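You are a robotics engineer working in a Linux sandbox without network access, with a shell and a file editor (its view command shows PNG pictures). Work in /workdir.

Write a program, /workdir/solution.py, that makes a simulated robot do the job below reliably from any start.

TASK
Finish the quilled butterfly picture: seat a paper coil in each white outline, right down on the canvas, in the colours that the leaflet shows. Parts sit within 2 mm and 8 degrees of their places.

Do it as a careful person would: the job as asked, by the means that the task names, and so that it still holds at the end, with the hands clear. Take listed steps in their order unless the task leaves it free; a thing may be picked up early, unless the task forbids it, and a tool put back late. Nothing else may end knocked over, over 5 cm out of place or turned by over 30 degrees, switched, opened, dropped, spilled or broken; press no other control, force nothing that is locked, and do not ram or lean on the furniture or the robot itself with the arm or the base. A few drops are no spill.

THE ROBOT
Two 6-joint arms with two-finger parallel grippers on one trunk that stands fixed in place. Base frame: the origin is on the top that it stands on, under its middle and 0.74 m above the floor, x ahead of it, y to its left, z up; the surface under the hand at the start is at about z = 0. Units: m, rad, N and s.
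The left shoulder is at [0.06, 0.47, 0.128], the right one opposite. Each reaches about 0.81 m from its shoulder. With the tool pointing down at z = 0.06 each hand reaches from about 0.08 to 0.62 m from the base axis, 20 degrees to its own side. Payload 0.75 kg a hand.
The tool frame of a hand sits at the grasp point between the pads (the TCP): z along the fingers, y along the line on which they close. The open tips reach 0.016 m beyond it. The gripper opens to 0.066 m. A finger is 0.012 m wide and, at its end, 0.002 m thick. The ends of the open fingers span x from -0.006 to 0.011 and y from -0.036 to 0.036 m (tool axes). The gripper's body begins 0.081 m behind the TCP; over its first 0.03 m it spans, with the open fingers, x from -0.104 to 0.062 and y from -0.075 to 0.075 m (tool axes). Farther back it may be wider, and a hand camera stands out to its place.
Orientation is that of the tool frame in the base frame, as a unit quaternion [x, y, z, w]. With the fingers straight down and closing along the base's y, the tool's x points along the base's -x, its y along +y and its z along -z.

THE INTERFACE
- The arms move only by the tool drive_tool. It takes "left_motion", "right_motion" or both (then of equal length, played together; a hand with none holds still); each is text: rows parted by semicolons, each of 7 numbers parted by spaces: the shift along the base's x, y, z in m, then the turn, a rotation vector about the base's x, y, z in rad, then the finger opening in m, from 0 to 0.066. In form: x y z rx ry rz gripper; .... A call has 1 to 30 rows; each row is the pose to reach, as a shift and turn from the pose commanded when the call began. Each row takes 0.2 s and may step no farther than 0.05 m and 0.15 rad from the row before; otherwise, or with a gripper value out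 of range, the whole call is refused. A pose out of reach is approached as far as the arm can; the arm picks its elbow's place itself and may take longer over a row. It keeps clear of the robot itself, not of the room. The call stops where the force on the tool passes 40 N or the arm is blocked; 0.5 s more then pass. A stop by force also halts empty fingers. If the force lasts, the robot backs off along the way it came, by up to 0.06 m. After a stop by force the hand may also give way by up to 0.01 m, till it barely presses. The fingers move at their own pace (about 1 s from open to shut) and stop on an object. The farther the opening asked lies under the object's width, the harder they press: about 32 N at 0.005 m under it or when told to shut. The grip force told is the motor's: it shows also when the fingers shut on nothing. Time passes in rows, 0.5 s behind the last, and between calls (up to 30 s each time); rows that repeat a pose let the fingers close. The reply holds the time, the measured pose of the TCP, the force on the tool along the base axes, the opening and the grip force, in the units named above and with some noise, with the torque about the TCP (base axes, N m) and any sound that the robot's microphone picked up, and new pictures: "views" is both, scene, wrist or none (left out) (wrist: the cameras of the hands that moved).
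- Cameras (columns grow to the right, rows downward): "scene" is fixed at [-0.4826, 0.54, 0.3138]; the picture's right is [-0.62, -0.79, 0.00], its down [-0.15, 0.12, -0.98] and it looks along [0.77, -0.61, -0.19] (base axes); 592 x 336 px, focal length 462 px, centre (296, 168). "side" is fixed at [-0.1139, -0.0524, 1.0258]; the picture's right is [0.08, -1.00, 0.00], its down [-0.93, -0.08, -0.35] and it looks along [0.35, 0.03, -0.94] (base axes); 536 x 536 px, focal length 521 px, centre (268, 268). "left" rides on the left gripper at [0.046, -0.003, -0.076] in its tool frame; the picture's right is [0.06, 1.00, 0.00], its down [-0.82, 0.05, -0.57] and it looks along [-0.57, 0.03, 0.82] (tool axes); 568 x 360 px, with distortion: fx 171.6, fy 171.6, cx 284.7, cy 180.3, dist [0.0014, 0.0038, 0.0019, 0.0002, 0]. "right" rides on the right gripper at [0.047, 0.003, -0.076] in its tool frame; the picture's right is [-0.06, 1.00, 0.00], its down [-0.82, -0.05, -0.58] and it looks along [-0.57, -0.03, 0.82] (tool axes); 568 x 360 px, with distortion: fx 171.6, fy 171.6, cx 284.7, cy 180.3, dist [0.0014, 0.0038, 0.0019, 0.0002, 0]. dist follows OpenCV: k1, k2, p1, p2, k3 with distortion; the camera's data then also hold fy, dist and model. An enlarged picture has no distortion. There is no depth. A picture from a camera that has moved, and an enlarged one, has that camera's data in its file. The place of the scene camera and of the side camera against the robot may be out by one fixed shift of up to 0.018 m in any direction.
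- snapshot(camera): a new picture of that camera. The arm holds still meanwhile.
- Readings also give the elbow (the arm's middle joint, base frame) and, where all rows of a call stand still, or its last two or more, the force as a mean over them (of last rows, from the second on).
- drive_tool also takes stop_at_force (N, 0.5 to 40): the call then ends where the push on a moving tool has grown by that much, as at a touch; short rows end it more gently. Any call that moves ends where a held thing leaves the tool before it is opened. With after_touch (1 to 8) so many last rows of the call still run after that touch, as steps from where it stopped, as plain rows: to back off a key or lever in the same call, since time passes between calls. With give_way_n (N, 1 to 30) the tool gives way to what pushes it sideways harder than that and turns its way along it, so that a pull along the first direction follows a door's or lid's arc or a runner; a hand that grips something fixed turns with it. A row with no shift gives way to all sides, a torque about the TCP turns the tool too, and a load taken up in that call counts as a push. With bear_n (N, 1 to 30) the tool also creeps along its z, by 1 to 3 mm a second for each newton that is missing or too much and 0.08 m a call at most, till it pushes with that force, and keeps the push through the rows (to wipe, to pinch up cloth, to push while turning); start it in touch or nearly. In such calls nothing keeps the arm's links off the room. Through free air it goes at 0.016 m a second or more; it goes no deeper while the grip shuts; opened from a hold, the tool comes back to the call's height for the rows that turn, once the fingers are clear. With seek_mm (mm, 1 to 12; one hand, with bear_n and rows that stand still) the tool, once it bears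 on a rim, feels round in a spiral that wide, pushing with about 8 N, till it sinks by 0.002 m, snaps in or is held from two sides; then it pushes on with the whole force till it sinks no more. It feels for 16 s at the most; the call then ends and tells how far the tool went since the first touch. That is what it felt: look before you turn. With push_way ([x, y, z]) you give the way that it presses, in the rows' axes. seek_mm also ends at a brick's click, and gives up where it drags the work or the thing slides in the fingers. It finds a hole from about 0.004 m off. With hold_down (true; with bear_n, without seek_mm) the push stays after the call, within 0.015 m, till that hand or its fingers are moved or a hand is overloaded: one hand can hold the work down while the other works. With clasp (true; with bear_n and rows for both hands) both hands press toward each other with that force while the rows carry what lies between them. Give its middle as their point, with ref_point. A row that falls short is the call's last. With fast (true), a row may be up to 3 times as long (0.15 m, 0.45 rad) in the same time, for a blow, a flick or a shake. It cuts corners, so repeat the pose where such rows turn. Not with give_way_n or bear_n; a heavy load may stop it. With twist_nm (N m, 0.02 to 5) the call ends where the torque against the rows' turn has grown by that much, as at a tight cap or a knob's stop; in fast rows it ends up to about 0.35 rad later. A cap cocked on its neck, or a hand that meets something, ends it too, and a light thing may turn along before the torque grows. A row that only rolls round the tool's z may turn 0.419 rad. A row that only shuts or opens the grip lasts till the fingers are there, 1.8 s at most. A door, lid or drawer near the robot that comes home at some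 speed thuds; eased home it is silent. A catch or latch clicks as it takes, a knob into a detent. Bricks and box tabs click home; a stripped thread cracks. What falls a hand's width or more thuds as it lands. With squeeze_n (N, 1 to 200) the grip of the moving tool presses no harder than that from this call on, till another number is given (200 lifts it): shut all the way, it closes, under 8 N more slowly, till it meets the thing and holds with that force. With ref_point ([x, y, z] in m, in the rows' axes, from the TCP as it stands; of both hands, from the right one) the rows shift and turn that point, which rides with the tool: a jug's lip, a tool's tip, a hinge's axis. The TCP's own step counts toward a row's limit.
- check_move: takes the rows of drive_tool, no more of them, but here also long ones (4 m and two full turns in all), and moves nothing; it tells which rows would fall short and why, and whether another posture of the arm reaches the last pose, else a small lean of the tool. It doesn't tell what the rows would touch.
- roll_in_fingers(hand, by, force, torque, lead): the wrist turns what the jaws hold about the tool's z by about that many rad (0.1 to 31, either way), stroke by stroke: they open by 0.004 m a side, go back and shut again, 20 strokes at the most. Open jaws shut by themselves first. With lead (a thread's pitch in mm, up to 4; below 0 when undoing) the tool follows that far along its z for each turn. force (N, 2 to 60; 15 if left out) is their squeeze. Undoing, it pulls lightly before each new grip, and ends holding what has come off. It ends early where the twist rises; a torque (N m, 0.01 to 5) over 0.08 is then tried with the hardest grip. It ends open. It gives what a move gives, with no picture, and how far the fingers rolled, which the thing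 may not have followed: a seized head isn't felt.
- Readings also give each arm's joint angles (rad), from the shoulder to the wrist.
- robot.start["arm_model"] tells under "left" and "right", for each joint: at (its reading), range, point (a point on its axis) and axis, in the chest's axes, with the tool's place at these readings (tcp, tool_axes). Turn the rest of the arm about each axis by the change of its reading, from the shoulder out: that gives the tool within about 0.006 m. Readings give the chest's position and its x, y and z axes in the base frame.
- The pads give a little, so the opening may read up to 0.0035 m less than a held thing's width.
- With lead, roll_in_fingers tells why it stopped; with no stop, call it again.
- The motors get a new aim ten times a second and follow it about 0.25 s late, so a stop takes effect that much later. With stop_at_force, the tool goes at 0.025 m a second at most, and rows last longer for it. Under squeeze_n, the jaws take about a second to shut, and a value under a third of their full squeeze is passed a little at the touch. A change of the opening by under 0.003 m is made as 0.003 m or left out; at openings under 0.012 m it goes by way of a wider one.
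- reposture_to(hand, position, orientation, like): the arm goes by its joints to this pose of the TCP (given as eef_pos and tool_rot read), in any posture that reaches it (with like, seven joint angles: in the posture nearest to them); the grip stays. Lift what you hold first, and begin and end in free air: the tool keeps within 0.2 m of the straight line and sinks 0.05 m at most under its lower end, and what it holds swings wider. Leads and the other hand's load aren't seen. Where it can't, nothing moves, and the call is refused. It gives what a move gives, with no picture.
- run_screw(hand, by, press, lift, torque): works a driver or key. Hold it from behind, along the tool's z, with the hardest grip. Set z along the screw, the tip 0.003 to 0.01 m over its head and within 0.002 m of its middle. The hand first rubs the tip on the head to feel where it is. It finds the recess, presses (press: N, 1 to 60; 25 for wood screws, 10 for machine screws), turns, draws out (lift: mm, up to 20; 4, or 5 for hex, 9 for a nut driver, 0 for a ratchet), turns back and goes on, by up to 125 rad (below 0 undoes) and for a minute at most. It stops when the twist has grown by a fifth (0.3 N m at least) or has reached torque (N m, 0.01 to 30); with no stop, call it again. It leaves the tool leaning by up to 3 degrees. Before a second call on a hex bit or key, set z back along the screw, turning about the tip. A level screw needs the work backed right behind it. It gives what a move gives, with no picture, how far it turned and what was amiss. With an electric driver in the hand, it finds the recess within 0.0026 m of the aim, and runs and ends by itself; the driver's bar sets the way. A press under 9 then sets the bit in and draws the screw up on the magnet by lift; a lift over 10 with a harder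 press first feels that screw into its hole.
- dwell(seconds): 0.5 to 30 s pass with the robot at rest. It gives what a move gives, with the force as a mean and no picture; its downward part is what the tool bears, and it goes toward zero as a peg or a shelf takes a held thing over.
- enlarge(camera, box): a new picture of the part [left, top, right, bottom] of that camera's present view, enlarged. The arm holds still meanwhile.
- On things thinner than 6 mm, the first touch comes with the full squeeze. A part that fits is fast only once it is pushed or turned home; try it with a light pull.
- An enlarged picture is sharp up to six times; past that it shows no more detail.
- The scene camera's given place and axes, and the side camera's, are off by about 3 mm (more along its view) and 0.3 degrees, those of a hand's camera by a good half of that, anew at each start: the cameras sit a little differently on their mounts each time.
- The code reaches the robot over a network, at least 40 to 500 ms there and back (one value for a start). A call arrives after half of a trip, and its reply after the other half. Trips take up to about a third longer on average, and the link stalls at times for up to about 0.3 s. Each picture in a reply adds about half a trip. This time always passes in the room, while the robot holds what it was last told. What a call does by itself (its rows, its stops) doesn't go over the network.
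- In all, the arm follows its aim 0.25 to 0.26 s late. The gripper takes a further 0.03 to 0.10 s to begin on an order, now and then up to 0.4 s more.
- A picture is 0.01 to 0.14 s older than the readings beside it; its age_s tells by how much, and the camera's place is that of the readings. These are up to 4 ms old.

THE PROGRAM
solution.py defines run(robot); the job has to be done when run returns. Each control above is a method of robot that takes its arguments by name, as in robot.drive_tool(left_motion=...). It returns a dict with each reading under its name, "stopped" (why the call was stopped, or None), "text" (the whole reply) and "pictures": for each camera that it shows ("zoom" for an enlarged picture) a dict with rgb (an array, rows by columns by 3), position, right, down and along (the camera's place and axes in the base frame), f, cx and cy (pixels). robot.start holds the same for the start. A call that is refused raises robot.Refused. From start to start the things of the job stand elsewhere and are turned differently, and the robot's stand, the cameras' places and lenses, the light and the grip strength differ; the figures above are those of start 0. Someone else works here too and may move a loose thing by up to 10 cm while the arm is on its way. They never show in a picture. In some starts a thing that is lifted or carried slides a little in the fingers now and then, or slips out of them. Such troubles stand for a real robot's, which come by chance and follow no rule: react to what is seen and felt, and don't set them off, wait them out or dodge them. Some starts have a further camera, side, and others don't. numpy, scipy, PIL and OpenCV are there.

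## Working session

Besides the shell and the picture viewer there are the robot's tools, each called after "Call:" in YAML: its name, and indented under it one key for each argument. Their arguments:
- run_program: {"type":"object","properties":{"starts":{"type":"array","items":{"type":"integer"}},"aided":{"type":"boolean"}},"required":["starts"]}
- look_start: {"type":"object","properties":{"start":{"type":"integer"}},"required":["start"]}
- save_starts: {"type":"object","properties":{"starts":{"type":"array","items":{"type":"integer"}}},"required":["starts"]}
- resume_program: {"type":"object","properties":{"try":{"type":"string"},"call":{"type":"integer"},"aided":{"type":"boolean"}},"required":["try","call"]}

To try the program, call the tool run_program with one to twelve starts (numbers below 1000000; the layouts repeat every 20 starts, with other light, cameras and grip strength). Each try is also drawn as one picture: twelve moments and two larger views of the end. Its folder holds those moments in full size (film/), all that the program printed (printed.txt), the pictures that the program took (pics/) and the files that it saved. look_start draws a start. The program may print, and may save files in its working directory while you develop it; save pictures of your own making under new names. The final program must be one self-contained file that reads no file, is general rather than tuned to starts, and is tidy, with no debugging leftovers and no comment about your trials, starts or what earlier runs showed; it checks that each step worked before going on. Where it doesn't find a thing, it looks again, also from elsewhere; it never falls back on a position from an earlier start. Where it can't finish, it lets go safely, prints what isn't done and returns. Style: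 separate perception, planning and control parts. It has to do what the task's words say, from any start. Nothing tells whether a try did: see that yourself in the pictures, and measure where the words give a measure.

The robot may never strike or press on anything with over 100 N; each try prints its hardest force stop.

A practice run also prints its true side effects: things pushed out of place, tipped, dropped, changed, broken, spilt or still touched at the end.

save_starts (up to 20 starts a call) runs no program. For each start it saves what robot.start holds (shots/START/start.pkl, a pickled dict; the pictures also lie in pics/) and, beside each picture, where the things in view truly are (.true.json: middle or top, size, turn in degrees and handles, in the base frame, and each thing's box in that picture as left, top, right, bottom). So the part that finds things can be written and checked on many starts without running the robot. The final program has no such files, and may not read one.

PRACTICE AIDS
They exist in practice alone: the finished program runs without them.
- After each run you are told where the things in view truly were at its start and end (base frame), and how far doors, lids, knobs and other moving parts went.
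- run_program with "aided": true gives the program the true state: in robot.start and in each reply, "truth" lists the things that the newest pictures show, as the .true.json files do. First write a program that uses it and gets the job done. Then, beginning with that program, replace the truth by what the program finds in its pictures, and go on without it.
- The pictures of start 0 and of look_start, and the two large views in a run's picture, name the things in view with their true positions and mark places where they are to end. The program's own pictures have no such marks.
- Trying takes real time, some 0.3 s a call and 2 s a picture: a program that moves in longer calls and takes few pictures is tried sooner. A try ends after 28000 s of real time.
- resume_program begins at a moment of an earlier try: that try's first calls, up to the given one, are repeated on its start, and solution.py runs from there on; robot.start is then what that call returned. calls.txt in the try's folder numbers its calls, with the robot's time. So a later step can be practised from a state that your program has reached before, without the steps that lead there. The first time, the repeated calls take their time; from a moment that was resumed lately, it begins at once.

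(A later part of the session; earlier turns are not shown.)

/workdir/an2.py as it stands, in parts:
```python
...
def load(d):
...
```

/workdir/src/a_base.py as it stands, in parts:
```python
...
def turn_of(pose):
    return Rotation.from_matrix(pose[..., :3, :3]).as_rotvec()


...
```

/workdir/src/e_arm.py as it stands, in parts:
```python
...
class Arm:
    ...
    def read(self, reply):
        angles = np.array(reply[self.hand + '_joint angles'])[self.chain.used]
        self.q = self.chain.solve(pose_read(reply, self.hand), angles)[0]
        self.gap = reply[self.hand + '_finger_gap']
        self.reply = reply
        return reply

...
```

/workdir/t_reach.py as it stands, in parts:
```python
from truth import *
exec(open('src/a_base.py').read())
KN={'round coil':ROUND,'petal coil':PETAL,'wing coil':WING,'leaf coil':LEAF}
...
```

```bash
cd /workdir && cat src/d_plan.py src/e_arm.py src/dev.py src/x1.py t_plan.py truth.py
```

```text
# ======================================================================================================
# Planning: what is in the way, and which postures are good
# ======================================================================================================

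def solid(corners):
    """The faces of the convex hull of the corners, as rows of outward normal and offset."""
    return np.unique(ConvexHull(corners).equations.round(6), axis=0)


def post(foot, top, radius):
    ring = radius * at_height(heading(np.arange(10) * np.pi / 5), 0.0)
    return solid(np.vstack([ring + foot, ring + top]))


def distance_to(faces, points):
    return (points @ faces[:, :3].T + faces[:, 3]).max(-1)


def along_edges(corners, count):
    """Points on the closed line through the corners."""
    corners = np.array(corners, float)
    return np.linspace(corners, np.roll(corners, -1, 0), count, endpoint=False).reshape(-1, 3)


TRUNK = [post((0, 0, -0.01), (0, 0, 0.085), 0.05), post((0, 0, 0.07), (-0.1, 0, 0.5), 0.028)]
HAND_BODY = np.vstack([
    along_edges([(-0.03, -0.075, -0.081), (0.03, -0.075, -0.081), (0.03, 0.075, -0.081), (-0.03, 0.075, -0.081)], 5),
    along_edges([(-0.104, -0.025, -0.085), (-0.06, -0.025, -0.081), (-0.06, 0.025, -0.081), (-0.104, 0.025, -0.085)], 2),
    box_corners((0.04,), (-0.016, 0.0, 0.016), (-0.066,)), box_corners((0.062,), (-0.016, 0.0, 0.016), (-0.075, -0.11)),
    box_corners((-0.03, 0.03), (-0.075, 0.075), (-0.111,)), box_corners((-0.104,), (-0.025, 0.025), (-0.14,)),
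    box_corners((-0.04, 0.04), (-0.04, 0.04), (-0.16, -0.23))])
FINGER = np.vstack([np.linspace((x0, y0, TIP_LENGTH), (x1, y1, -0.058), 7)
                    for x0, x1 in ((-0.005, -0.024), (0.007, 0.026)) for y0, y1 in ((0.0, 0.0), (0.002, 0.034))])
SWING_LIMITS = np.radians([-64.0, 76.2])
FOREARM_RADIUS = 0.04
TRAVEL_HEIGHT = 0.048
NO_WAY = 1e3


class Space:
    """Judges true postures of the arms against what stands on the table."""

    def __init__(self, scene, calibration):
        self.scene, self.calibration = scene, calibration

    def clearance(self, hand, q, opening, spare=None):
        """The least distance of the fingers, and of the rest of the hand and the forearm, from anything."""
        chain = self.calibration.chains[hand]
        tool, joints, _ = chain.frames(q)
        half = np.broadcast_to(opening, q.shape[:-1])[..., None, None] / 2 * (0, 1, 0)
        fingers = carry(tool, np.concatenate([FINGER + half, (FINGER + half) * (1, -1, 1)], -2))
        forearm = np.moveaxis(np.linspace(joints[..., 4, :], joints[..., 2, :], 6)[:4], 0, -2)
        points = np.concatenate([fingers, carry(tool, HAND_BODY), forearm], -2)
        x, y = chain.shoulder[:2]
        mount = [post((x, y, -0.01), (x, y, 0.012), 0.115), post((x, y, 0.0), (x, y, 0.2), 0.068)]
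        distance = points[..., 2].copy()
        for faces in TRUNK + mount + self.scene.fixtures():
            distance = np.minimum(distance, distance_to(faces, points))
        for coil in self.scene.coils:
            if coil is not spare:
                near = norm(points - coil.pose[:3, 3]) < 0.06
                distance[near] = np.minimum(distance[near], coil.distance(points[near]))
        distance[..., -4:] -= FOREARM_RADIUS
        return distance[..., :2 * len(FINGER)].min(-1), distance[..., 2 * len(FINGER):].min(-1)

    def strain(self, hand, q):
        """A cost that grows toward the joints' limits and toward the stretched elbow and wrist."""
        chain = self.calibration.chains[hand]
        read = q - self.calibration.offsets(hand)
        room = np.minimum(read - chain.limits[:, 0], chain.limits[:, 1] - read)
        room[..., 0] = 8 * np.minimum(read[..., 0] - SWING_LIMITS[0], SWING_LIMITS[1] - read[..., 0]) + 0.08
        room[..., 2] = np.minimum(room[..., 2], read[..., 2] - 0.5)
        room[..., 4] = np.minimum(room[..., 4], read[..., 4] - 0.2)
        return np.where(room.min(-1) > 0.08, (np.clip(1 - room / 0.35, 0, 1) ** 2).sum(-1), NO_WAY)

    def rate(self, hand, poses, opening, spare=None, margin=0.0):
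        """The posture for each tool pose, and its cost."""
        q, reached = self.calibration.chains[hand].solve(poses)
        cost = np.where(reached, self.strain(hand, q), NO_WAY)
        fit = cost < NO_WAY
        fingers, body = self.clearance(hand, q[fit], np.broadcast_to(opening, fit.shape)[fit], spare)
        cost[fit] += np.where((fingers > 1 * MM + margin) & (body > 3 * MM + margin),
                              4 * np.clip(1 - (body - margin) / 0.02, 0, 1) ** 2, NO_WAY)
        return q, cost

    def sweep(self, hand, first, last, count=10):
        """Postures from first to last, with the tool's height and its distance from the shoulder running evenly."""
        chain = self.calibration.chains[hand]
        q = np.linspace(first, last, count)
        tools = chain.tool(q)
        arms = tools[:, :2, 3] - chain.shoulder[:2]
        tools[:, :2, 3] = chain.shoulder[:2] + unit(arms) * np.linspace(norm(arms[0]), norm(arms[-1]), count)[:, None]
        tools[:, 2, 3] = np.linspace(tools[0, 2, 3], tools[-1, 2, 3], count)
        even, reached = chain.solve(tools, q)
        good = reached.all() and (self.strain(hand, even[1:-1]) < NO_WAY).all()
        return even if good else q

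    def route(self, hand, first, last, opening, spare=None):
        """Postures that lead clear of everything from first to last, as well as can be."""
        chain = self.calibration.chains[hand]
        side = np.sign(chain.shoulder[1])
        hub = chain.solve(hand_pose(np.array([0.25, 0.22 * side, 0.13]), 0.0))[0]
        hub[5] = (first[5] + last[5]) / 2

        def lifted(q, height):
            above, reached = chain.solve(raised(chain.tool(q), height), q)
            return above if reached else q

        ends = np.minimum(*self.clearance(hand, np.array([first, last]), opening, spare))
        wanted, best = min(0.015, ends.min() - 2 * MM), (-np.inf, None)
        for height, via in ((0.0, []), (0.03, []), (0.08, []), (0.0, [hub]), (0.06, [hub])):
            stops = [first] + ([lifted(first, height)] + via + [lifted(last, height)] if height else via) + [last]
            way = np.vstack([self.sweep(hand, a, b, int(np.abs(a - b).max() / 0.12) + 3)[1:]
                             for a, b in zip(stops, stops[1:])])
            clear = np.minimum(*self.clearance(hand, way, opening, spare)).min()
            if clear >= wanted:
                return way
            best = max(best, (clear, way), key=lambda option: option[0])
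        return best[1] if best[0] > 0 else None

    def viewpoints(self, hand, point, distance, yaw=None, lean=0.0, opening=FULL_OPENING, near=None):
        """Postures, best first, from which the hand camera sees the point clear of the fingers."""
        yaws, leans = (grid.ravel() for grid in np.meshgrid(np.arange(-12, 12) * np.pi / 12, np.arange(-3, 9) * 0.15))
        sight = self.calibration.mount(hand)[:3, 3] + distance * np.array([-np.sin(0.11), 0.0, np.cos(0.11)])
        poses = np.array([hand_pose(point, *turn) for turn in zip(yaws, leans)]) @ rigid(-sight)
        q, cost = self.rate(hand, poses, opening, margin=0.02)
        cost += 6 * (leans - lean) ** 2
        if yaw is not None:
            cost += 2 * wrap(yaws - yaw) ** 2
        if near is not None:
            cost += 0.1 * np.abs(q - near).max(-1)
        return [q[i] for i in np.argsort(cost)[:5] if cost[i] < NO_WAY]


# ======================================================================================================
# Planning: grasps, and which coil goes where
# ======================================================================================================

@dataclass(eq=False)
class Grasp:
    """A way to hold a coil: the tool's pose in the coil's frame, and the opening that clears the coil."""
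    grip: np.ndarray
    opening: float
    cost: float


def make_grasp(kind, yaw, lean, tip_height, cost, lengthwise=False):
    """The pads meet the coil where it is widest, or at its two ends; the fingers end tip_height over its foot."""
    points = kind.body.points
    middle = np.array([(points[:, 0].min() + points[:, 0].max()) / 2 if lengthwise else 0.0, 0.0, 0.0])
    grip = hand_pose(middle, yaw, lean) @ rigid((-0.001 - 0.005 * np.sin(lean), 0.0, 3.5 * MM - TIP_LENGTH))
    grip = raised(grip, tip_height - carry(grip, FINGER)[:, 2].min())
    span = 2 * np.abs(carry(inverse(grip), kind.body.corners())[:, 1]).max()
    return Grasp(grip, min(span + 0.013, FULL_OPENING), cost + 5 * lean ** 2)


def seating_grasps(kind):
    """Grasps that leave the lower half of the coil free to enter its outline."""
    leans = (-0.5, -0.4, -0.3, -0.15, 0.0, 0.15, 0.3, 0.4, 0.5)
    across = (0.0, np.pi) if kind.symmetry else np.arange(8) * np.pi / 4
    grasps = [make_grasp(kind, yaw, lean, 8 * MM, 0.0) for yaw in across for lean in leans]
    if kind.symmetry:
        grasps += [make_grasp(kind, yaw, lean, 8 * MM, 5.0, True) for yaw in (-np.pi / 2, np.pi / 2) for lean in leans]
    return grasps


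def fetching_grasps(kind):
    """Grasps that only have to bring a coil to a better place. Askew ones turn the coil as they close."""
    leans = np.r_[-0.6:0.61:0.15, 0.68:1.01:0.04]
    if not kind.symmetry:
        return [make_grasp(kind, yaw, lean, 5.5 * MM, 0.0) for yaw in np.arange(12) * np.pi / 6 for lean in leans]
    askew = np.arange(-4, 5) * (0.1 if kind is LEAF else 0.19)
    return ([make_grasp(kind, side + turn, lean, 5.5 * MM, 8 * turn ** 2 * (3 if kind is LEAF else 1))
             for side in (0.0, np.pi) for turn in askew for lean in leans]
            + [make_grasp(kind, side + turn, lean, 5.5 * MM, 3.0 + 20 * turn ** 2, True)
               for side in (-np.pi / 2, np.pi / 2) for turn in (-0.15, 0.0, 0.15) for lean in leans])


SEATING_GRASPS = {kind: seating_grasps(kind) for kind in KINDS}
FETCHING_GRASPS = {kind: fetching_grasps(kind) for kind in KINDS}


def equivalents(kind):
    """The turns that leave a coil of this kind looking the same."""
    count = kind.symmetry or 8
    return np.array([planar(0, 0, 2 * np.pi * k / count) for k in range(count)])


@dataclass
class Move:
    """One hand takes a coil and sets it down at the goal, which is an outline or a place on the way to it."""
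    cost: float
    coil: object
    hand: str
    grasp: Grasp
    goal: np.ndarray
    outline: object = None


class Planner:
    RELAY_COST = 2.0

    def __init__(self, scene, space):
        self.scene, self.space = scene, space

    def costs(self, hand, grasps, poses, coil, release=False):
        """The cost of each grasp (rows) on the coil at each pose (columns), with room to rise from it."""
        tools = poses[None] @ np.array([grasp.grip for grasp in grasps])[:, None]
        openings = np.array([grasp.opening - release * 0.005 for grasp in grasps])[:, None]
        q, cost = self.space.rate(hand, tools, openings, coil)
        fit = cost < NO_WAY
        if fit.any():
            tools[..., 2, 3] += np.maximum(TRAVEL_HEIGHT - poses[:, 2, 3], 0.02)
            above, reached = self.space.calibration.chains[hand].solve(tools[fit], q[fit])
            cost[fit] += np.where(reached, 0.5 * self.space.strain(hand, above), NO_WAY)
        return np.where(cost < NO_WAY / 2, cost, NO_WAY)

    def seatings(self, coil, outline):
        """For each hand, the cost of each seating grasp at the outline and the pose in which it seats the coil."""
        goals = self.scene.place_of(outline) @ equivalents(coil.kind)
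        grasps = SEATING_GRASPS[coil.kind]
        table = {}
        for hand in HANDS:
            cost = self.costs(hand, grasps, goals, coil, release=True)
            table[hand] = (cost.min(1) + [grasp.cost for grasp in grasps], goals[cost.argmin(1)])
        return table

    def direct_moves(self, coil, outline):
        grasps = SEATING_GRASPS[coil.kind]
        moves = []
        for hand, (seat, goals) in self.seatings(coil, outline).items():
            cost = seat + self.costs(hand, grasps, coil.pose[None], coil)[:, 0]
            moves += [Move(cost[i], coil, hand, grasps[i], goals[i], outline) for i in np.flatnonzero(cost < NO_WAY)]
        return sorted(moves, key=lambda move: move.cost)

    def relay_moves(self, coil, outline):
        """Moves to a free place from which the coil can be seated, or failing that, to one nearer the middle."""
        spots = self.scene.free_spots(coil)
        if not len(spots):
            return []
        poses = np.array([planar(x, y, yaw, z) for x, y, z in spots for yaw in np.arange(12) * np.pi / 6])
        onward = 30 + 50 * norm(poses[:, :2, 3] - (0.27, 0.0))
        for hand, (seat, _) in self.seatings(coil, outline).items():
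            best = [i for i in np.argsort(seat)[:4] if seat[i] < NO_WAY]
            if best:
                again = self.costs(hand, [SEATING_GRASPS[coil.kind][i] for i in best], poses, coil)
                onward = np.minimum(onward, (again + seat[best, None]).min(0))
        grasps = FETCHING_GRASPS[coil.kind]
        moves = []
        for hand in HANDS:
            take = self.costs(hand, grasps, coil.pose[None], coil)[:, 0] + [grasp.cost for grasp in grasps]
            best = [i for i in np.argsort(take)[:6] if take[i] < NO_WAY]
            if best:
                cost = self.costs(hand, [grasps[i] for i in best], poses, coil, release=True) + take[best, None]
                cost += onward + self.RELAY_COST + 10 * poses[:, 2, 3] + norm(poses[:, :2, 3] - coil.pose[:2, 3])
                moves += [Move(row.min(), coil, hand, grasps[i], poses[row.argmin()])
                          for i, row in zip(best, cost) if row.min() < NO_WAY]
        return moves

    def next_moves(self, coils, outlines):
        """Pairs coils with outlines and gives, best first, the moves for the pair that is easiest now."""
        direct = {(i, j): self.direct_moves(coil, outline)
                  for i, coil in enumerate(coils) for j, outline in enumerate(outlines) if outline.takes(coil)}
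        costs = np.full((len(coils), len(outlines)), NO_WAY)
        for (i, j), moves in direct.items():
            costs[i, j] = min(moves[0].cost if moves else NO_WAY, self.RELAY_COST + 1) + 10 * coils[i].failures
        pairs = [pair for pair in zip(*linear_sum_assignment(costs)) if pair in direct]
        for i, j in sorted(pairs, key=lambda pair: costs[pair]):
            moves = direct[i, j]
            if not moves or moves[0].cost > self.RELAY_COST:
                moves = moves + self.relay_moves(coils[i], outlines[j])
            yield from sorted(moves, key=lambda move: move.cost)[:8]


# ======================================================================================================
# Control: one arm
# ======================================================================================================

def pose_read(reply, hand):
    return rigid(reply[hand + '_eef_pos'], Rotation.from_quat(reply[hand + '_tool_rot']).as_rotvec())


class Arm:
    """Moves one arm by joint angles as its motors read them. The aim is what the motors are told."""
    SAG = np.array([0.0, 3.3, 2.2, 0.0, 0.0, 0.0]) * 1e-3
    PLAY = np.array([2.0, 8.0, 4.0, 2.5, 4.0, 3.0]) * 1e-3
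    PLAY_PER_LOAD = np.array([0.0, 1.5, 1.2, 0.0, 0.0, 0.0]) * 1e-3

    def __init__(self, robot, hand, calibration):
        self.robot, self.hand, self.calibration = robot, hand, calibration
        self.chain = calibration.chains[hand]
        self.opening = FULL_OPENING
        self.read(robot.start)
        self.aim = self.q

    def read(self, reply):
        angles = np.array(reply[self.hand + '_joint angles'])[self.chain.used]
        self.q = self.chain.solve(pose_read(reply, self.hand), angles)[0]
        self.gap = reply[self.hand + '_finger_gap']
        self.reply = reply
        return reply

    @property
    def offsets(self):
        return self.calibration.offsets(self.hand)

    @property
    def tool(self):
        return self.chain.tool(self.q + self.offsets)

    def angles_for(self, pose, near=None):
        return self.chain.solve(pose, (self.q if near is None else near) + self.offsets)[0] - self.offsets

    def lag(self, q, way):
        """How far the aim has to lie beyond q for joints that move that way."""
        load = self.chain.gravity(q)
        return -self.SAG * load + way * (self.PLAY + self.PLAY_PER_LOAD * np.abs(load))

    def reposture(self, aim):
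        """Goes to an aim by the joints; unlike rows, this does not build on the aim before."""
        pose = self.chain.tool(aim)
        like = np.zeros(self.chain.count)
        like[self.chain.used] = aim
        self.read(self.robot.reposture_to(hand=self.hand, position=pose[:3, 3].tolist(), like=like.tolist(),
                                          orientation=Rotation.from_matrix(pose[:3, :3]).as_quat().tolist()))
        self.aim = aim

    def play(self, aims, opening=None, **options):
        """Runs through the aims, one row each."""
        self.opening = self.opening if opening is None else opening
        aims = np.array(aims)
        while len(aims):
            rows = offset(self.chain.tool(self.aim), self.chain.tool(aims[:30]))
            rows = rows[:max(1, np.argmax(np.r_[norm(rows[:, 3:]) > 2.0, True]))]
            text = ';'.join(' '.join('%.6f' % value for value in (*row, self.opening)) for row in rows)
            self.read(self.robot.drive_tool(**{self.hand + '_motion': text}, views='none', **options))
            self.aim, aims = aims[len(rows) - 1], aims[len(rows):]
            if self.reply['stopped']:
                return False
        return True

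    def rows_to(self, aims, step=0.04):
        """The way through the aims, cut into rows that are short enough."""
        rows, last = [], self.aim
        for aim in aims:
            way = offset(self.chain.tool(np.linspace(last, aim, 9)[:-1]), self.chain.tool(np.linspace(last, aim, 9)[1:]))
            count = int(8 * max(norm(way[:, :3]).max() / step, norm(way[:, 3:]).max() / 0.12)) + 1
            rows += list(np.linspace(last, aim, count + 1)[1:])
            last = aim
        return rows

    def follow(self, postures, step=0.04, opening=None, **options):
        """Runs through the postures, with sag and play allowed for."""
        postures = np.array(postures)
        ways = np.clip(np.diff(np.vstack([self.q, postures]), axis=0) / 0.004, -1, 1)
        return self.play(self.rows_to(postures + self.lag(postures, ways), step), opening, **options)

    def look(self, box=None):
        if box is None:
            picture = self.robot.snapshot(camera=self.hand)['pictures'][self.hand]
        else:
            picture = self.robot.enlarge(camera=self.hand, box=list(box))['pictures']['zoom']
        return self.calibration.view(self.hand, picture, self.q, self.gap)


# ---- development wrapper ----
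import pickle as _pickle, traceback as _tb
np.set_printoptions(precision=2, suppress=True, linewidth=200)
_LOG = []
def note(tag, **kw): _LOG.append(dict(tag=tag, **kw))
class _Logged:
    def __init__(s, robot): s._r = robot; s.start = robot.start; s.Refused = robot.Refused; _LOG.append(dict(tag='start', r=robot.start))
    def __getattr__(s, name):
        f = getattr(s._r, name)
        def call(**kw):
            r = f(**kw); _LOG.append(dict(tag=name, kw=kw, r=r)); return r
        return call
_run = run
def run(robot):
    try: _run(_Logged(robot))
    finally: _pickle.dump(_LOG, open('log.pkl', 'wb'))

WIDE=(134,0,434,190)
def setup(robot,hands=HANDS):
    st=robot.start
    cal=Calibration({h:Chain(st,h) for h in HANDS},{h:inverse(pose_read(st,h))@camera_pose(st['pictures'][h]) for h in HANDS})
    arms={h:Arm(robot,h,cal) for h in HANDS}
    T={t['name']:t for t in st['truth']};c=np.array(T['outlined canvas']['centre'])
    def park(h):
        a=arms[h];q=a.chain.solve(hand_pose(np.array([.24,.33*(1 if h=='left' else -1),.2]),0))[0];return q
    for h in HANDS: arms[h].reposture(park(h))
    guess=planar(c[0],c[1],-np.pi/2)
    for h in hands:
        a=arms[h];sg=1 if h=='left' else -1
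        for z,yaw,lean in((.2,0,0),(.12,-.9,0),(.10,-2.0,0),(.1,-1.4,.45),(.1,-.3,.4),(.09,.6,0)):
            yaw*=sg
            p=np.r_[c[:2]+[-.01,.03*sg]-heading(yaw)*((z+.06)*np.tan(lean+.15)-.046),z]
            q,ok=a.chain.solve(hand_pose(p,yaw,lean))
            if not ok: print('unreach',p);continue
            a.follow([q-a.offsets]);note('move',h=h,aim=a.aim,q=a.q)
            v=a.look(WIDE);f=sight_canvas(v,cal.canvas if any(cal.sightings.values()) else guess)
            if f is None or f.share<.9: print('no canvas',f and f.share);continue
            err=offset(cal.canvas@inverse(f.pose)@rigid(f.pivot),rigid(f.pivot));cal.add(v,f)
            print(h,f.visible,round(f.share,2),err[:3]*1e3,np.degrees(err[3:]))
        x=cal.arm_values(h);print(np.degrees(x[:6]),x[6:9]*1e3,np.degrees(x[9:]),cal.values[24:]*[1e3,1e3,57.3,1e3])
        a.follow([park(h)])
    note('cal',values=cal.values.copy(),mounts=cal.mounts)
    return cal,arms,park
def line(a,goal,n=3):
    d=offset(a.tool,goal);t=a.tool;qs=[];q=a.q
    for k in range(1,n+1):
        q=a.angles_for(nudged(t,d*k/n,t[:3,3]),q);qs.append(q)
    return qs
def show(T): return np.r_[T[:3,3]*1e3,np.degrees(turn_of(T))]
def ilc(a,goal,n=5,rise=.012,tol=.0002):
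    q1=a.angles_for(goal);q0=a.angles_for(raised(goal,rise),q1)
    way=np.sign(q1-q0);small=np.abs(q1-q0)<.004
    way=np.where(small,1,way);q0=np.where(small,q1-.004,q0)
    corr=np.zeros(6)
    for i in range(n):
        top=q0+a.lag(q0,-way)+corr
        aims=[top,top]+[q0+(q1-q0)*k+a.lag(q1,way)+corr for k in(.33,.67,1)]
        a.play(a.rows_to(aims));e=offset(a.tool,goal)
        print('   ilc',e[:3]*1e3,np.degrees(e[3:]),'dq',(q1-a.q)*1e3,'lag',(a.aim-a.q)*1e3)
        if norm(e[:2])<tol and abs(e[2])<.0007: break
        corr+=(q1-a.q)*(1 if i==0 else .7)
CLOSE=(184,95,384,222)
def run(robot):
    cal,arms,park=setup(robot,('left',));a=arms['left'];T=robot.start['truth']
    for i,kind,colour,slot,sq in((0,ROUND,'yellow',0,5),(1,PETAL,'pink',1,10),(2,PETAL,'purple',2,3)):
        t=T[i];yaw=np.radians(t['yaw']);pose=planar(*t['centre'][:2],yaw)@rigid((-.010 if kind is PETAL else 0,0,0))
        target=cal.canvas@PATTERN[slot][1]
        if kind is ROUND: pose=planar(*t['centre'][:2],-1.0);target=planar(*target[:2,3],-1.0,target[2,3])
        best=None
        for flip in(0,np.pi):
            g=hand_pose(np.array([0,0,.024]),flip)
            qs,ok=a.chain.solve(np.array([pose@g,target@g]));cost=np.abs(qs[:,5]).max()
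            if best is None or cost<best[0]: best=(cost,g,qs)
        _,g,qs=best
        a.follow([a.angles_for(raised(pose@g,.09),qs[0])],opening=kind.width+.016)
        a.follow(line(a,raised(pose@g,.035)))
        v=a.look((164,40,404,192));f=fit_coil(v,kind,colour,pose,spreads(.01,.003,.005,.2 if kind is PETAL else .001),.005);pose=f.pose
        print('coil',i,show(pose),f.visible,f.share)
        pose=planar(*pose[:2,3],yaw_of(pose))
        ilc(a,pose@g,2,.02,.001)
        v=a.look(CLOSE);f=fit_coil(v,kind,colour,pose,spreads(.01,.003,.005,.2 if kind is PETAL else .001),.002);print('low',show(f.pose),f.visible,f.share)
        a.play([a.aim]*2,0.0,squeeze_n=sq);print('grip',a.gap,a.reply['left_grip_force'],a.reply['text'][:0])
        a.play([a.aim]*5);print('grip',a.gap,a.reply['left_grip_force'])
        sp=spreads(.002,.002,.03,.1 if kind is PETAL else .001)
        v=a.look(CLOSE);f=fit_coil(v,kind,colour,f.pose,sp,.003);held=inverse(v.tool)@f.pose;print('shut',show(f.pose),f.visible,f.share,show(inverse(held)))
        a.follow(line(a,raised(a.tool,.04)))
        v=a.look(CLOSE);f=fit_coil(v,kind,colour,v.tool@held,sp,.002);held=inverse(v.tool)@f.pose;print('up',f.visible,f.share,show(inverse(held)),a.gap)
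        a.follow([a.angles_for(raised(target@inverse(held),.05),qs[1])])
        a.follow(line(a,raised(target@inverse(held),.018)))
        for rep in range(2):
            v=a.look(CLOSE);f=fit_coil(v,kind,colour,v.tool@held,sp,.002);held=inverse(v.tool)@f.pose;print('hover',f.visible,f.share,show(inverse(held)),a.gap)
            v=a.look((114,10,454,225));c=fit_canvas(v,cal.canvas,spreads(.001,.001,.005,.005),.002,[carry(v.tool@held,kind.body.corners())])
            print('canvas',c.visible,c.share,offset(cal.canvas@inverse(c.pose)@rigid(c.pivot),rigid(c.pivot))*[1e3,1e3,1e3,57,57,57])
            target=c.pose@inverse(cal.canvas)@(cal.canvas@PATTERN[slot][1] if kind is PETAL else planar(*(cal.canvas@PATTERN[slot][1])[:2,3],-1.0,CANVAS_TOP))
            if rep==0: ilc(a,raised(target@inverse(held),.0075),6)
        goal=target@inverse(held);print('left over',offset(a.tool,goal)*[1e3,1e3,1e3,57,57,57])
        for k in range(3):
            q=a.angles_for(raised(a.tool,-.003));a.play([a.aim+(q-a.q)]);print('  down',offset(a.tool,goal)*[1e3,1e3,1e3,57,57,57],a.reply['left_force'],(a.aim-a.q)*1e3)
        a.look(CLOSE)
        a.play([a.aim]*2,kind.width+.008);a.look(CLOSE)
        a.follow(line(a,raised(a.tool,.04)));a.look(WIDE)
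    a.follow([park('left')])
from truth import *
import sys,time
exec(''.join(open('src/'+f+'.py').read() for f in('a_base','b_see','c_coil','c2_scene','d_plan')))
np.set_printoptions(precision=3,suppress=True,linewidth=200)
KN={'round coil':ROUND,'petal coil':PETAL,'wing coil':WING,'leaf coil':LEAF}
def pose_read(reply, hand): return rigid(reply[hand + '_eef_pos'], Rotation.from_quat(reply[hand + '_tool_rot']).as_rotvec())
def build(s,off=0):
    st=pickle.load(open(f'shots/{s}/start.pkl','rb'));T=truth(s)
    cal=Calibration({h:Chain(st,h) for h in HANDS},{h:inverse(pose_read(st,h))@camera_pose(st['pictures'][h]) for h in HANDS})
    cal.values[[0,12]]=np.radians(off)
    c=[t for t in T if t['name']=='outlined canvas'][0]['centre'];cal.values[24:27]=c[0],c[1],-np.pi/2
    sc=Scene(cal);l=[t for t in T if t['name']=='leaflet'][0];sc.leaflet=planar(*l['centre'][:2],np.radians(l['yaw']))@rigid((0,-.0965,0))
    for o,col in zip(sc.outlines,['yellow','pink','purple','purple','pink','pink','purple','orange','orange','green','green']): o.colour=col
    for t in T:
        if t['name'] in KN:
            k=KN[t['name']];P=planar(*t['centre'][:2],np.radians(t['yaw']))@rigid((-{PETAL:.01,WING:.0055}.get(k,0),0,0))
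            col={ROUND:'yellow',WING:'orange',LEAF:'green'}.get(k)
            if col is None:
                votes=[]
                for cam in('side','scene','left','right'):
                    if cam not in st['pictures']:continue
                    for u in json.load(open(f'shots/{s}/pics/000_{cam}.true.json'))['things']:
                        if u['centre']==t['centre']:
                            b=np.clip(u['box'],0,None);x=chroma(st['pictures'][cam]['rgb'].astype(np.float32))[b[1]:b[3],b[0]:b[2]].reshape(-1,3)
                            votes.append([(norm(x-PAPERS[n])<.06).sum() for n in('pink','purple')])
                col=('pink','purple')[np.sum(votes,0).argmax()]
            sc.coils.append(Coil(k,col,P))
    return sc,cal
if __name__=='__main__':
  off=float(sys.argv[1])
  for s in map(int,sys.argv[2:]):
    sc,cal=build(s,off);sp=Space(sc,cal);pl=Planner(sc,sp);out=[];t0=time.time()
    for step in range(25):
        todo=[o for o in sc.outlines if o.coil is None]
        if not todo:break
        if todo[0].kind is ROUND: todo=todo[:1]
        loose=[c for c in sc.coils if all(o.coil is not c for o in sc.outlines)]
        m=next(pl.next_moves(loose,todo),None)
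        if m is None: out.append('STUCK '+str([(c.kind.name,c.pose[:2,3]) for c in loose]));break
        z=m.grasp.grip[:3,2];lean=np.arcsin(m.grasp.grip[2,0])
        ya=np.degrees(np.arctan2(-m.grasp.grip[0,1],m.grasp.grip[1,1]))
        if m.cost>1 or not m.outline: out.append('%s%s %s>%s c%.1f y%.0f l%.2f'%(m.hand[0],m.coil.kind.name[0],m.coil.pose[:2,3],sc.outlines.index(m.outline) if m.outline else m.goal[:3,3],m.cost,ya,-lean))
        m.coil.pose=m.goal
        if m.outline: m.outline.coil=m.coil
    print(s,'steps',step,'%.0fs'%(time.time()-t0));print('    '+'\n    '.join(out))
import json,glob,pickle,numpy as np
def truth(s):
    T={}
    for f in glob.glob(f'/workdir/shots/{s}/pics/*.true.json'):
        d=json.load(open(f))
        for t in (d if isinstance(d,list) else d['things']):
            T[(t['name'],tuple(t['centre']))]=t
    return list(T.values())
```

```bash
cd /workdir && sed -i "s/if u\['centre'\]==t\['centre'\]:/if u['centre']==t['centre'] and 'box' in u:/" t_plan.py && export OMP_NUM_THREADS=1 && (timeout 500 python3 t_plan.py 0 0 1 2 3 4 5 6 7 8 9 > v/p0.txt 2>&1 &) ; timeout 500 python3 t_plan.py 0 10 11 12 13 14 15 16 17 18 19 > v/p1.txt 2>&1; sleep 20; cat v/p0.txt v/p1.txt
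```

```text
Traceback (most recent call last):
  File "/workdir/t_plan.py", line 38, in <module>
    m=next(pl.next_moves(loose,todo),None)
  File "<string>", line 925, in next_moves
  File "<string>", line 894, in direct_moves
  File "<string>", line 887, in seatings
  File "<string>", line 873, in costs
  File "<string>", line 741, in rate
  File "<string>", line 282, in solve
  File "<string>", line 62, in offset
  File "<string>", line 56, in turn_of
  File "scipy/spatial/transform/_rotation.pyx", line 1128, in scipy.spatial.transform._rotation.Rotation.from_matrix
ValueError: Expected `matrix` to have shape (3, 3) or (N, 3, 3), got (72, 8, 3, 3)
Traceback (most recent call last):
  File "/workdir/t_plan.py", line 38, in <module>
    m=next(pl.next_moves(loose,todo),None)
  File "<string>", line 925, in next_moves
  File "<string>", line 894, in direct_moves
  File "<string>", line 887, in seatings
  File "<string>", line 873, in costs
  File "<string>", line 741, in rate
  File "<string>", line 282, in solve
  File "<string>", line 62, in offset
  File "<string>", line 56, in turn_of
  File "scipy/spatial/transform/_rotation.pyx", line 1128, in scipy.spatial.transform._rotation.Rotation.from_matrix
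ValueError: Expected `matrix` to have shape (3, 3) or (N, 3, 3), got (72, 8, 3, 3)
```

View /workdir/start0/pics/000_side.png

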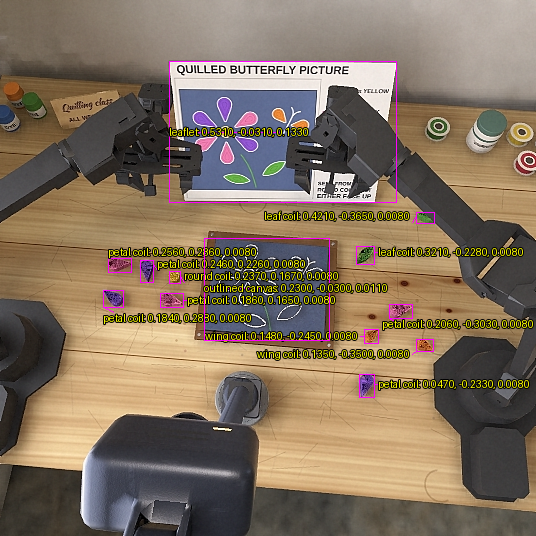

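```bash
cd /workdir && python3 - <<'E'
p='src/a_base.py';s=open(p).read()
s=s.replace("""    return Rotation.from_matrix(pose[..., :3, :3]).as_rotvec()
""","""    turns = pose[..., :3, :3]
    return Rotation.from_matrix(turns.reshape(-1, 3, 3)).as_rotvec().reshape(turns.shape[:-1])
""")
open(p,'w').write(s)
E
export OMP_NUM_THREADS=1 && (timeout 550 python3 t_plan.py 0 0 1 2 3 4 5 6 7 8 9 > v/p0.txt 2>&1 &) ; timeout 550 python3 t_plan.py 0 10 11 12 13 14 15 16 17 18 19 > v/p1.txt 2>&1; sleep 10; cat v/p0.txt v/p1.txt
```

```text
0 steps 12 7s
    rp [ 0.037 -0.231]>6 c1.2 y-0 l-0.40
    rl [ 0.421 -0.365]>[ 0.38 -0.05  0.  ] c3.1 y180 l0.00
1 steps 13 7s
    rl [ 0.289 -0.361]>[ 0.38 -0.05  0.  ] c3.1 y-0 l0.00
    rw [ 0.008 -0.242]>[ 0.22 -0.2   0.  ] c4.3 y-11 l-0.60
2 steps 11 6s
    
3 steps 11 5s
    
4 steps 11 6s
    
5 steps 13 7s
    rw [ 0.174 -0.409]>8 c1.2 y-0 l-0.50
    rp [ 0.045 -0.204]>[ 0.17 -0.21  0.  ] c4.8 y-11 l0.60
    lp [0.008 0.133]>[0.17 0.15 0.  ] c8.4 y-90 l0.76
    rl [ 0.258 -0.349]>10 c5.8 y-90 l-0.40
6 steps 11 5s
    ll [ 0.517 -0.008]>10 c1.4 y180 l-0.50
    rp [ 0.326 -0.184]>1 c1.9 y180 l-0.50
7 steps 13 8s
    rw [ 0.02  -0.329]>8 c1.7 y-0 l-0.50
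    rp [ 0.022 -0.209]>[ 0.22 -0.21  0.  ] c5.2 y11 l0.68
    rl [ 0.228 -0.322]>[ 0.38 -0.05  0.  ] c3.1 y-0 l0.00
8 steps 11 6s
    
9 steps 13 7s
    rl [ 0.317 -0.36 ]>[ 0.38 -0.05  0.  ] c3.1 y-0 l0.00
    rw [-0.002 -0.134]>[ 0.27 -0.2   0.  ] c6.1 y169 l0.80
10 steps 12 7s
    rp [ 0.106 -0.023]>[ 0.12 -0.05  0.  ] c4.9 y-169 l0.60
11 steps 13 7s
    rp [-0.028 -0.166]>[ 0.18 -0.21  0.  ] c9.1 y158 l0.88
    lp [0.028 0.205]>[0.12 0.2  0.  ] c7.1 y90 l-0.60
    rl [ 0.293 -0.249]>10 c5.8 y-90 l-0.40
12 steps 12 6s
    rp [ 0.065 -0.081]>[0.22 0.2  0.  ] c4.7 y-0 l0.68
13 steps 11 6s
    rp [ 0.354 -0.292]>1 c1.9 y180 l-0.50
14 steps 12 6s
    lp [-0.001  0.236]>[0.17 0.2  0.  ] c6.2 y-158 l0.76
15 steps 13 7s
    lp [0.115 0.153]>[0.22 0.1  0.  ] c3.2 y169 l-0.30
    rw [ 0.024 -0.254]>[ 0.21  -0.17   0.017] c7.2 y-90 l-0.60
16 steps 12 6s
    rp [ 0.034 -0.102]>[0.27 0.2  0.  ] c6.2 y158 l0.68
17 steps 11 6s
    
18 steps 11 5s
    rp [ 0.163 -0.297]>1 c1.9 y180 l-0.50
19 steps 13 8s
    rp [ 0.041 -0.142]>[ 0.17 -0.21  0.  ] c4.1 y-0 l-0.60
    rl [ 0.497 -0.264]>[ 0.38 -0.05  0.  ] c4.0 y-174 l-0.30
    rw [ 0.071 -0.305]>8 c5.5 y-90 l-0.30
```

```bash
cd /workdir && cat lg.py && python3 - <<'E'
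import pickle,glob,re,collections
C=collections.Counter()
for f in sorted(glob.glob('runs/*/log.pkl')):
    try: L=pickle.load(open(f,'rb'))
    except Exception as e: print(f,e);continue
    for e in L:
        if isinstance(e,dict) and 'r' in e and isinstance(e['r'],dict):
            for k in e['r']: C[('key',k)]+=1
            for l in e['r'].get('text','').split('\n'):
                C[('line',re.sub(r'[-\d.]+','#',l)[:170])]+=1
for k,v in sorted(C.items()): print(v,k)
E
```

```text
import pickle,sys,numpy as np
np.set_printoptions(precision=3,suppress=True,linewidth=220)
L=pickle.load(open(sys.argv[1]+'/log.pkl','rb'));a,b=(int(sys.argv[2]),int(sys.argv[3])) if len(sys.argv)>2 else (0,10**6)
n=0
for e in L:
    if 'kw' not in e: continue
    n+=1
    if not a<=n<=b: continue
    kw=dict(e['kw']);r=e['r'];h=kw.get('hand') or kw.get('camera') or ('left' if 'left_motion' in kw else 'right')
    m=kw.pop(h+'_motion',None);kw.pop('views',None)
    if m: rows=m.split(';');kw['rows']=len(rows);kw['last']=np.array(rows[-1].split(),float)
    print(n,e['tag'],h,kw if e['tag']!='reposture_to' else '',r.get('time',''),r.get(h+'_eef_pos',''),r.get(h+'_finger_gap',''),r['stopped'] or '',[k for k in r if k not in L[0]['r'] and 'joints allow' not in k and 'times' not in k] or '')
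1 ('key', '1.46 times; it has an f, cx and cy of its own')
2 ('key', '1.85 times; it has an f, cx and cy of its own')
144 ('key', '1.88 times; it has an f, cx and cy of its own')
1 ('key', '2.35 times; it has an f, cx and cy of its own')
4 ('key', '2.81 times; it has an f, cx and cy of its own')
1 ('key', '3.08 times; it has an f, cx and cy of its own')
15 ('key', '3.13 times; it has an f, cx and cy of its own')
2 ('key', '6.34 times; it has an f, cx and cy of its own')
14 ('key', 'arm_model')
1445 ('key', 'chest axes')
1445 ('key', 'chest position')
2 ('key', 'left hand out of reach, approached as far as the arm can')
158 ('key', 'left hand would fall short')
1059 ('key', "left joints allow a turn about the tool's z of")
1445 ('key', 'left_eef_pos')
1445 ('key', 'left_elbow')
1445 ('key', 'left_finger_gap')
1445 ('key', 'left_force')
1445 ('key', 'left_ft_torque')
1445 ('key', 'left_grip_force')
1445 ('key', 'left_joint angles')
175 ('key', 'left_mean force')
1445 ('key', 'left_tool_rot')
1799 ('key', 'pictures')
25 ('key', 'right hand would fall short')
300 ('key', "right joints allow a turn about the tool's z of")
1445 ('key', 'right_eef_pos')
1445 ('key', 'right_elbow')
1445 ('key', 'right_finger_gap')
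1445 ('key', 'right_force')
1445 ('key', 'right_ft_torque')
1445 ('key', 'right_grip_force')
1445 ('key', 'right_joint angles')
175 ('key', 'right_mean force')
1445 ('key', 'right_tool_rot')
1799 ('key', 'stopped')
1 ('key', 'taken')
1799 ('key', 'text')
1445 ('key', 'time')
576 ('key', 'truth')
170 ('line', '# times; it has an f, cx and cy of its own')
1445 ('line', 'chest axes: [[#, #, #], [#, #, #], [#, #, #]]')
1445 ('line', 'chest position: [#, #, #]')
1 ('line', 'left hand out of reach, approached as far as the arm can: row # (row #: joint # at its end (# is at the shoulder); short by # m and # rad)')
1 ('line', "left hand out of reach, approached as far as the arm can: row # (row #: the arm would meet the robot's body; short by # m and # rad)")
4 ('line', "left hand would fall short: row # (row #: the arm would meet the robot's body; short by # m and # rad; no clear posture reaches the last pose from here)")
7 ('line', "left hand would fall short: row # (row #: the arm would meet the robot's body; short by # m and # rad; no clear posture reaches the last pose from here; it does with the ")
1 ('line', "left hand would fall short: row #, #, #, #, #, #, #, # (row #: the arm would meet the robot's body; short by # m and # rad; no clear posture reaches the last pose from he")
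1 ('line', "left hand would fall short: row #, #, #, #, #, #, #, #, # (row #: the arm would meet the robot's body; short by # m and # rad; no clear posture reaches the last pose from")
5 ('line', "left hand would fall short: row #, #, #, #, #, #, #, #, #, # (row #: the arm would meet the robot's body; short by # m and # rad; no clear posture reaches the last pose f")
2 ('line', "left hand would fall short: row #, #, #, #, #, #, #, #, #, #, # (row #: the arm would meet the robot's body; short by # m and # rad; no clear posture reaches the last pos")
7 ('line', "left hand would fall short: row #, #, #, #, #, #, #, #, #, #, #, # (row #: the arm would meet the robot's body; short by # m and # rad; no clear posture reaches the last ")
7 ('line', "left hand would fall short: row #, #, #, #, #, #, #, #, #, #, #, #, # (row #: the arm would meet the robot's body; short by # m and # rad; no clear posture reaches the la")
10 ('line', "left hand would fall short: row #, #, #, #, #, #, #, #, #, #, #, #, #, # (row #: the arm would meet the robot's body; short by # m and # rad; no clear posture reaches the")
8 ('line', "left hand would fall short: row #, #, #, #, #, #, #, #, #, #, #, #, #, #, # (row #: the arm would meet the robot's body; short by # m and # rad; no clear posture reaches ")
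7 ('line', "left hand would fall short: row #, #, #, #, #, #, #, #, #, #, #, #, #, #, #, # (row #: the arm would meet the robot's body; short by # m and # rad; no clear posture reach")
23 ('line', "left hand would fall short: row #, #, #, #, #, #, #, #, #, #, #, #, #, #, #, #, # (row #: the arm would meet the robot's body; short by # m and # rad; no clear posture re")
2 ('line', "left hand would fall short: row #, #, #, #, #, #, #, #, #, #, #, #, #, #, #, #, #, #, # (row #: the arm would meet the robot's body; short by # m and # rad; no clear post")
2 ('line', "left hand would fall short: row #, #, #, #, #, #, #, #, #, #, #, #, #, #, #, #, #, #, #, # (row #: the arm would meet the robot's body; short by # m and # rad; no clear p")
21 ('line', "left hand would fall short: row #, #, #, #, #, #, #, #, #, #, #, #, #, #, #, #, #, #, #, #, # (row #: the arm would meet the robot's body; short by # m and # rad; no clea")
1 ('line', "left hand would fall short: row #, #, #, #, #, #, #, #, #, #, #, #, #, #, #, #, #, #, #, #, #, # (row #: the arm would meet the robot's body; short by # m and # rad; no c")
1 ('line', "left hand would fall short: row #, #, #, #, #, #, #, #, #, #, #, #, #, #, #, #, #, #, #, #, #, #, #, # (row #: the arm would meet the robot's body; short by # m and # rad")
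3 ('line', "left hand would fall short: row #, #, #, #, #, #, #, #, #, #, #, #, #, #, #, #, #, #, #, #, #, #, #, #, # (row #: the arm would meet the robot's body; short by # m and # ")
2 ('line', "left hand would fall short: row #, #, #, #, #, #, #, #, #, #, #, #, #, #, #, #, #, #, #, #, #, #, #, #, #, # (row #: the arm would meet the robot's body; short by # m and")
44 ('line', "left hand would fall short: row #, #, #, #, #, #, #, #, #, #, #, #, #, #, #, #, #, #, #, #, #, #, #, #, #, #, #, # (row #: the arm would meet the robot's body; short by #")
1059 ('line', "left joints allow a turn about the tool's z of: [#, #]")
1445 ('line', 'left_eef_pos: [#, #, #]')
1445 ('line', 'left_elbow: [#, #, #]')
1445 ('line', 'left_finger_gap: #')
1445 ('line', 'left_force: [#, #, #]')
1445 ('line', 'left_ft_torque: [#, #, #]')
1445 ('line', 'left_grip_force: #')
1445 ('line', 'left_joint angles: [#, #, #, #, #, #, #]')
175 ('line', 'left_mean force: [#, #, #]')
1445 ('line', 'left_tool_rot: [#, #, #, #]')
4 ('line', "right hand would fall short: row # (row #: the arm would meet the robot's body; short by # m and # rad; no clear posture reaches the last pose from here)")
7 ('line', "right hand would fall short: row # (row #: the arm would meet the robot's body; short by # m and # rad; no clear posture reaches the last pose from here; it does with the")
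1 ('line', "right hand would fall short: row #, #, #, #, #, #, #, #, #, #, #, # (row #: the arm would meet the robot's body; short by # m and # rad; no clear posture reaches the last")
6 ('line', "right hand would fall short: row #, #, #, #, #, #, #, #, #, #, #, #, #, # (row #: the arm would meet the robot's body; short by # m and # rad; no clear posture reaches th")
6 ('line', "right hand would fall short: row #, #, #, #, #, #, #, #, #, #, #, #, #, #, #, # (row #: the arm would meet the robot's body; short by # m and # rad; no clear posture reac")
1 ('line', "right hand would fall short: row #, #, #, #, #, #, #, #, #, #, #, #, #, #, #, #, #, #, #, #, #, #, #, # (row #: the arm would meet the robot's body; short by # m and # ra")
300 ('line', "right joints allow a turn about the tool's z of: [#, #]")
1445 ('line', 'right_eef_pos: [#, #, #]')
1445 ('line', 'right_elbow: [#, #, #]')
1445 ('line', 'right_finger_gap: #')
1445 ('line', 'right_force: [#, #, #]')
1445 ('line', 'right_ft_torque: [#, #, #]')
1445 ('line', 'right_grip_force: #')
1445 ('line', 'right_joint angles: [#, #, #, #, #, #, #]')
175 ('line', 'right_mean force: [#, #, #]')
1445 ('line', 'right_tool_rot: [#, #, #, #]')
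1 ('line', 'taken')
1445 ('line', 'time: #')
```

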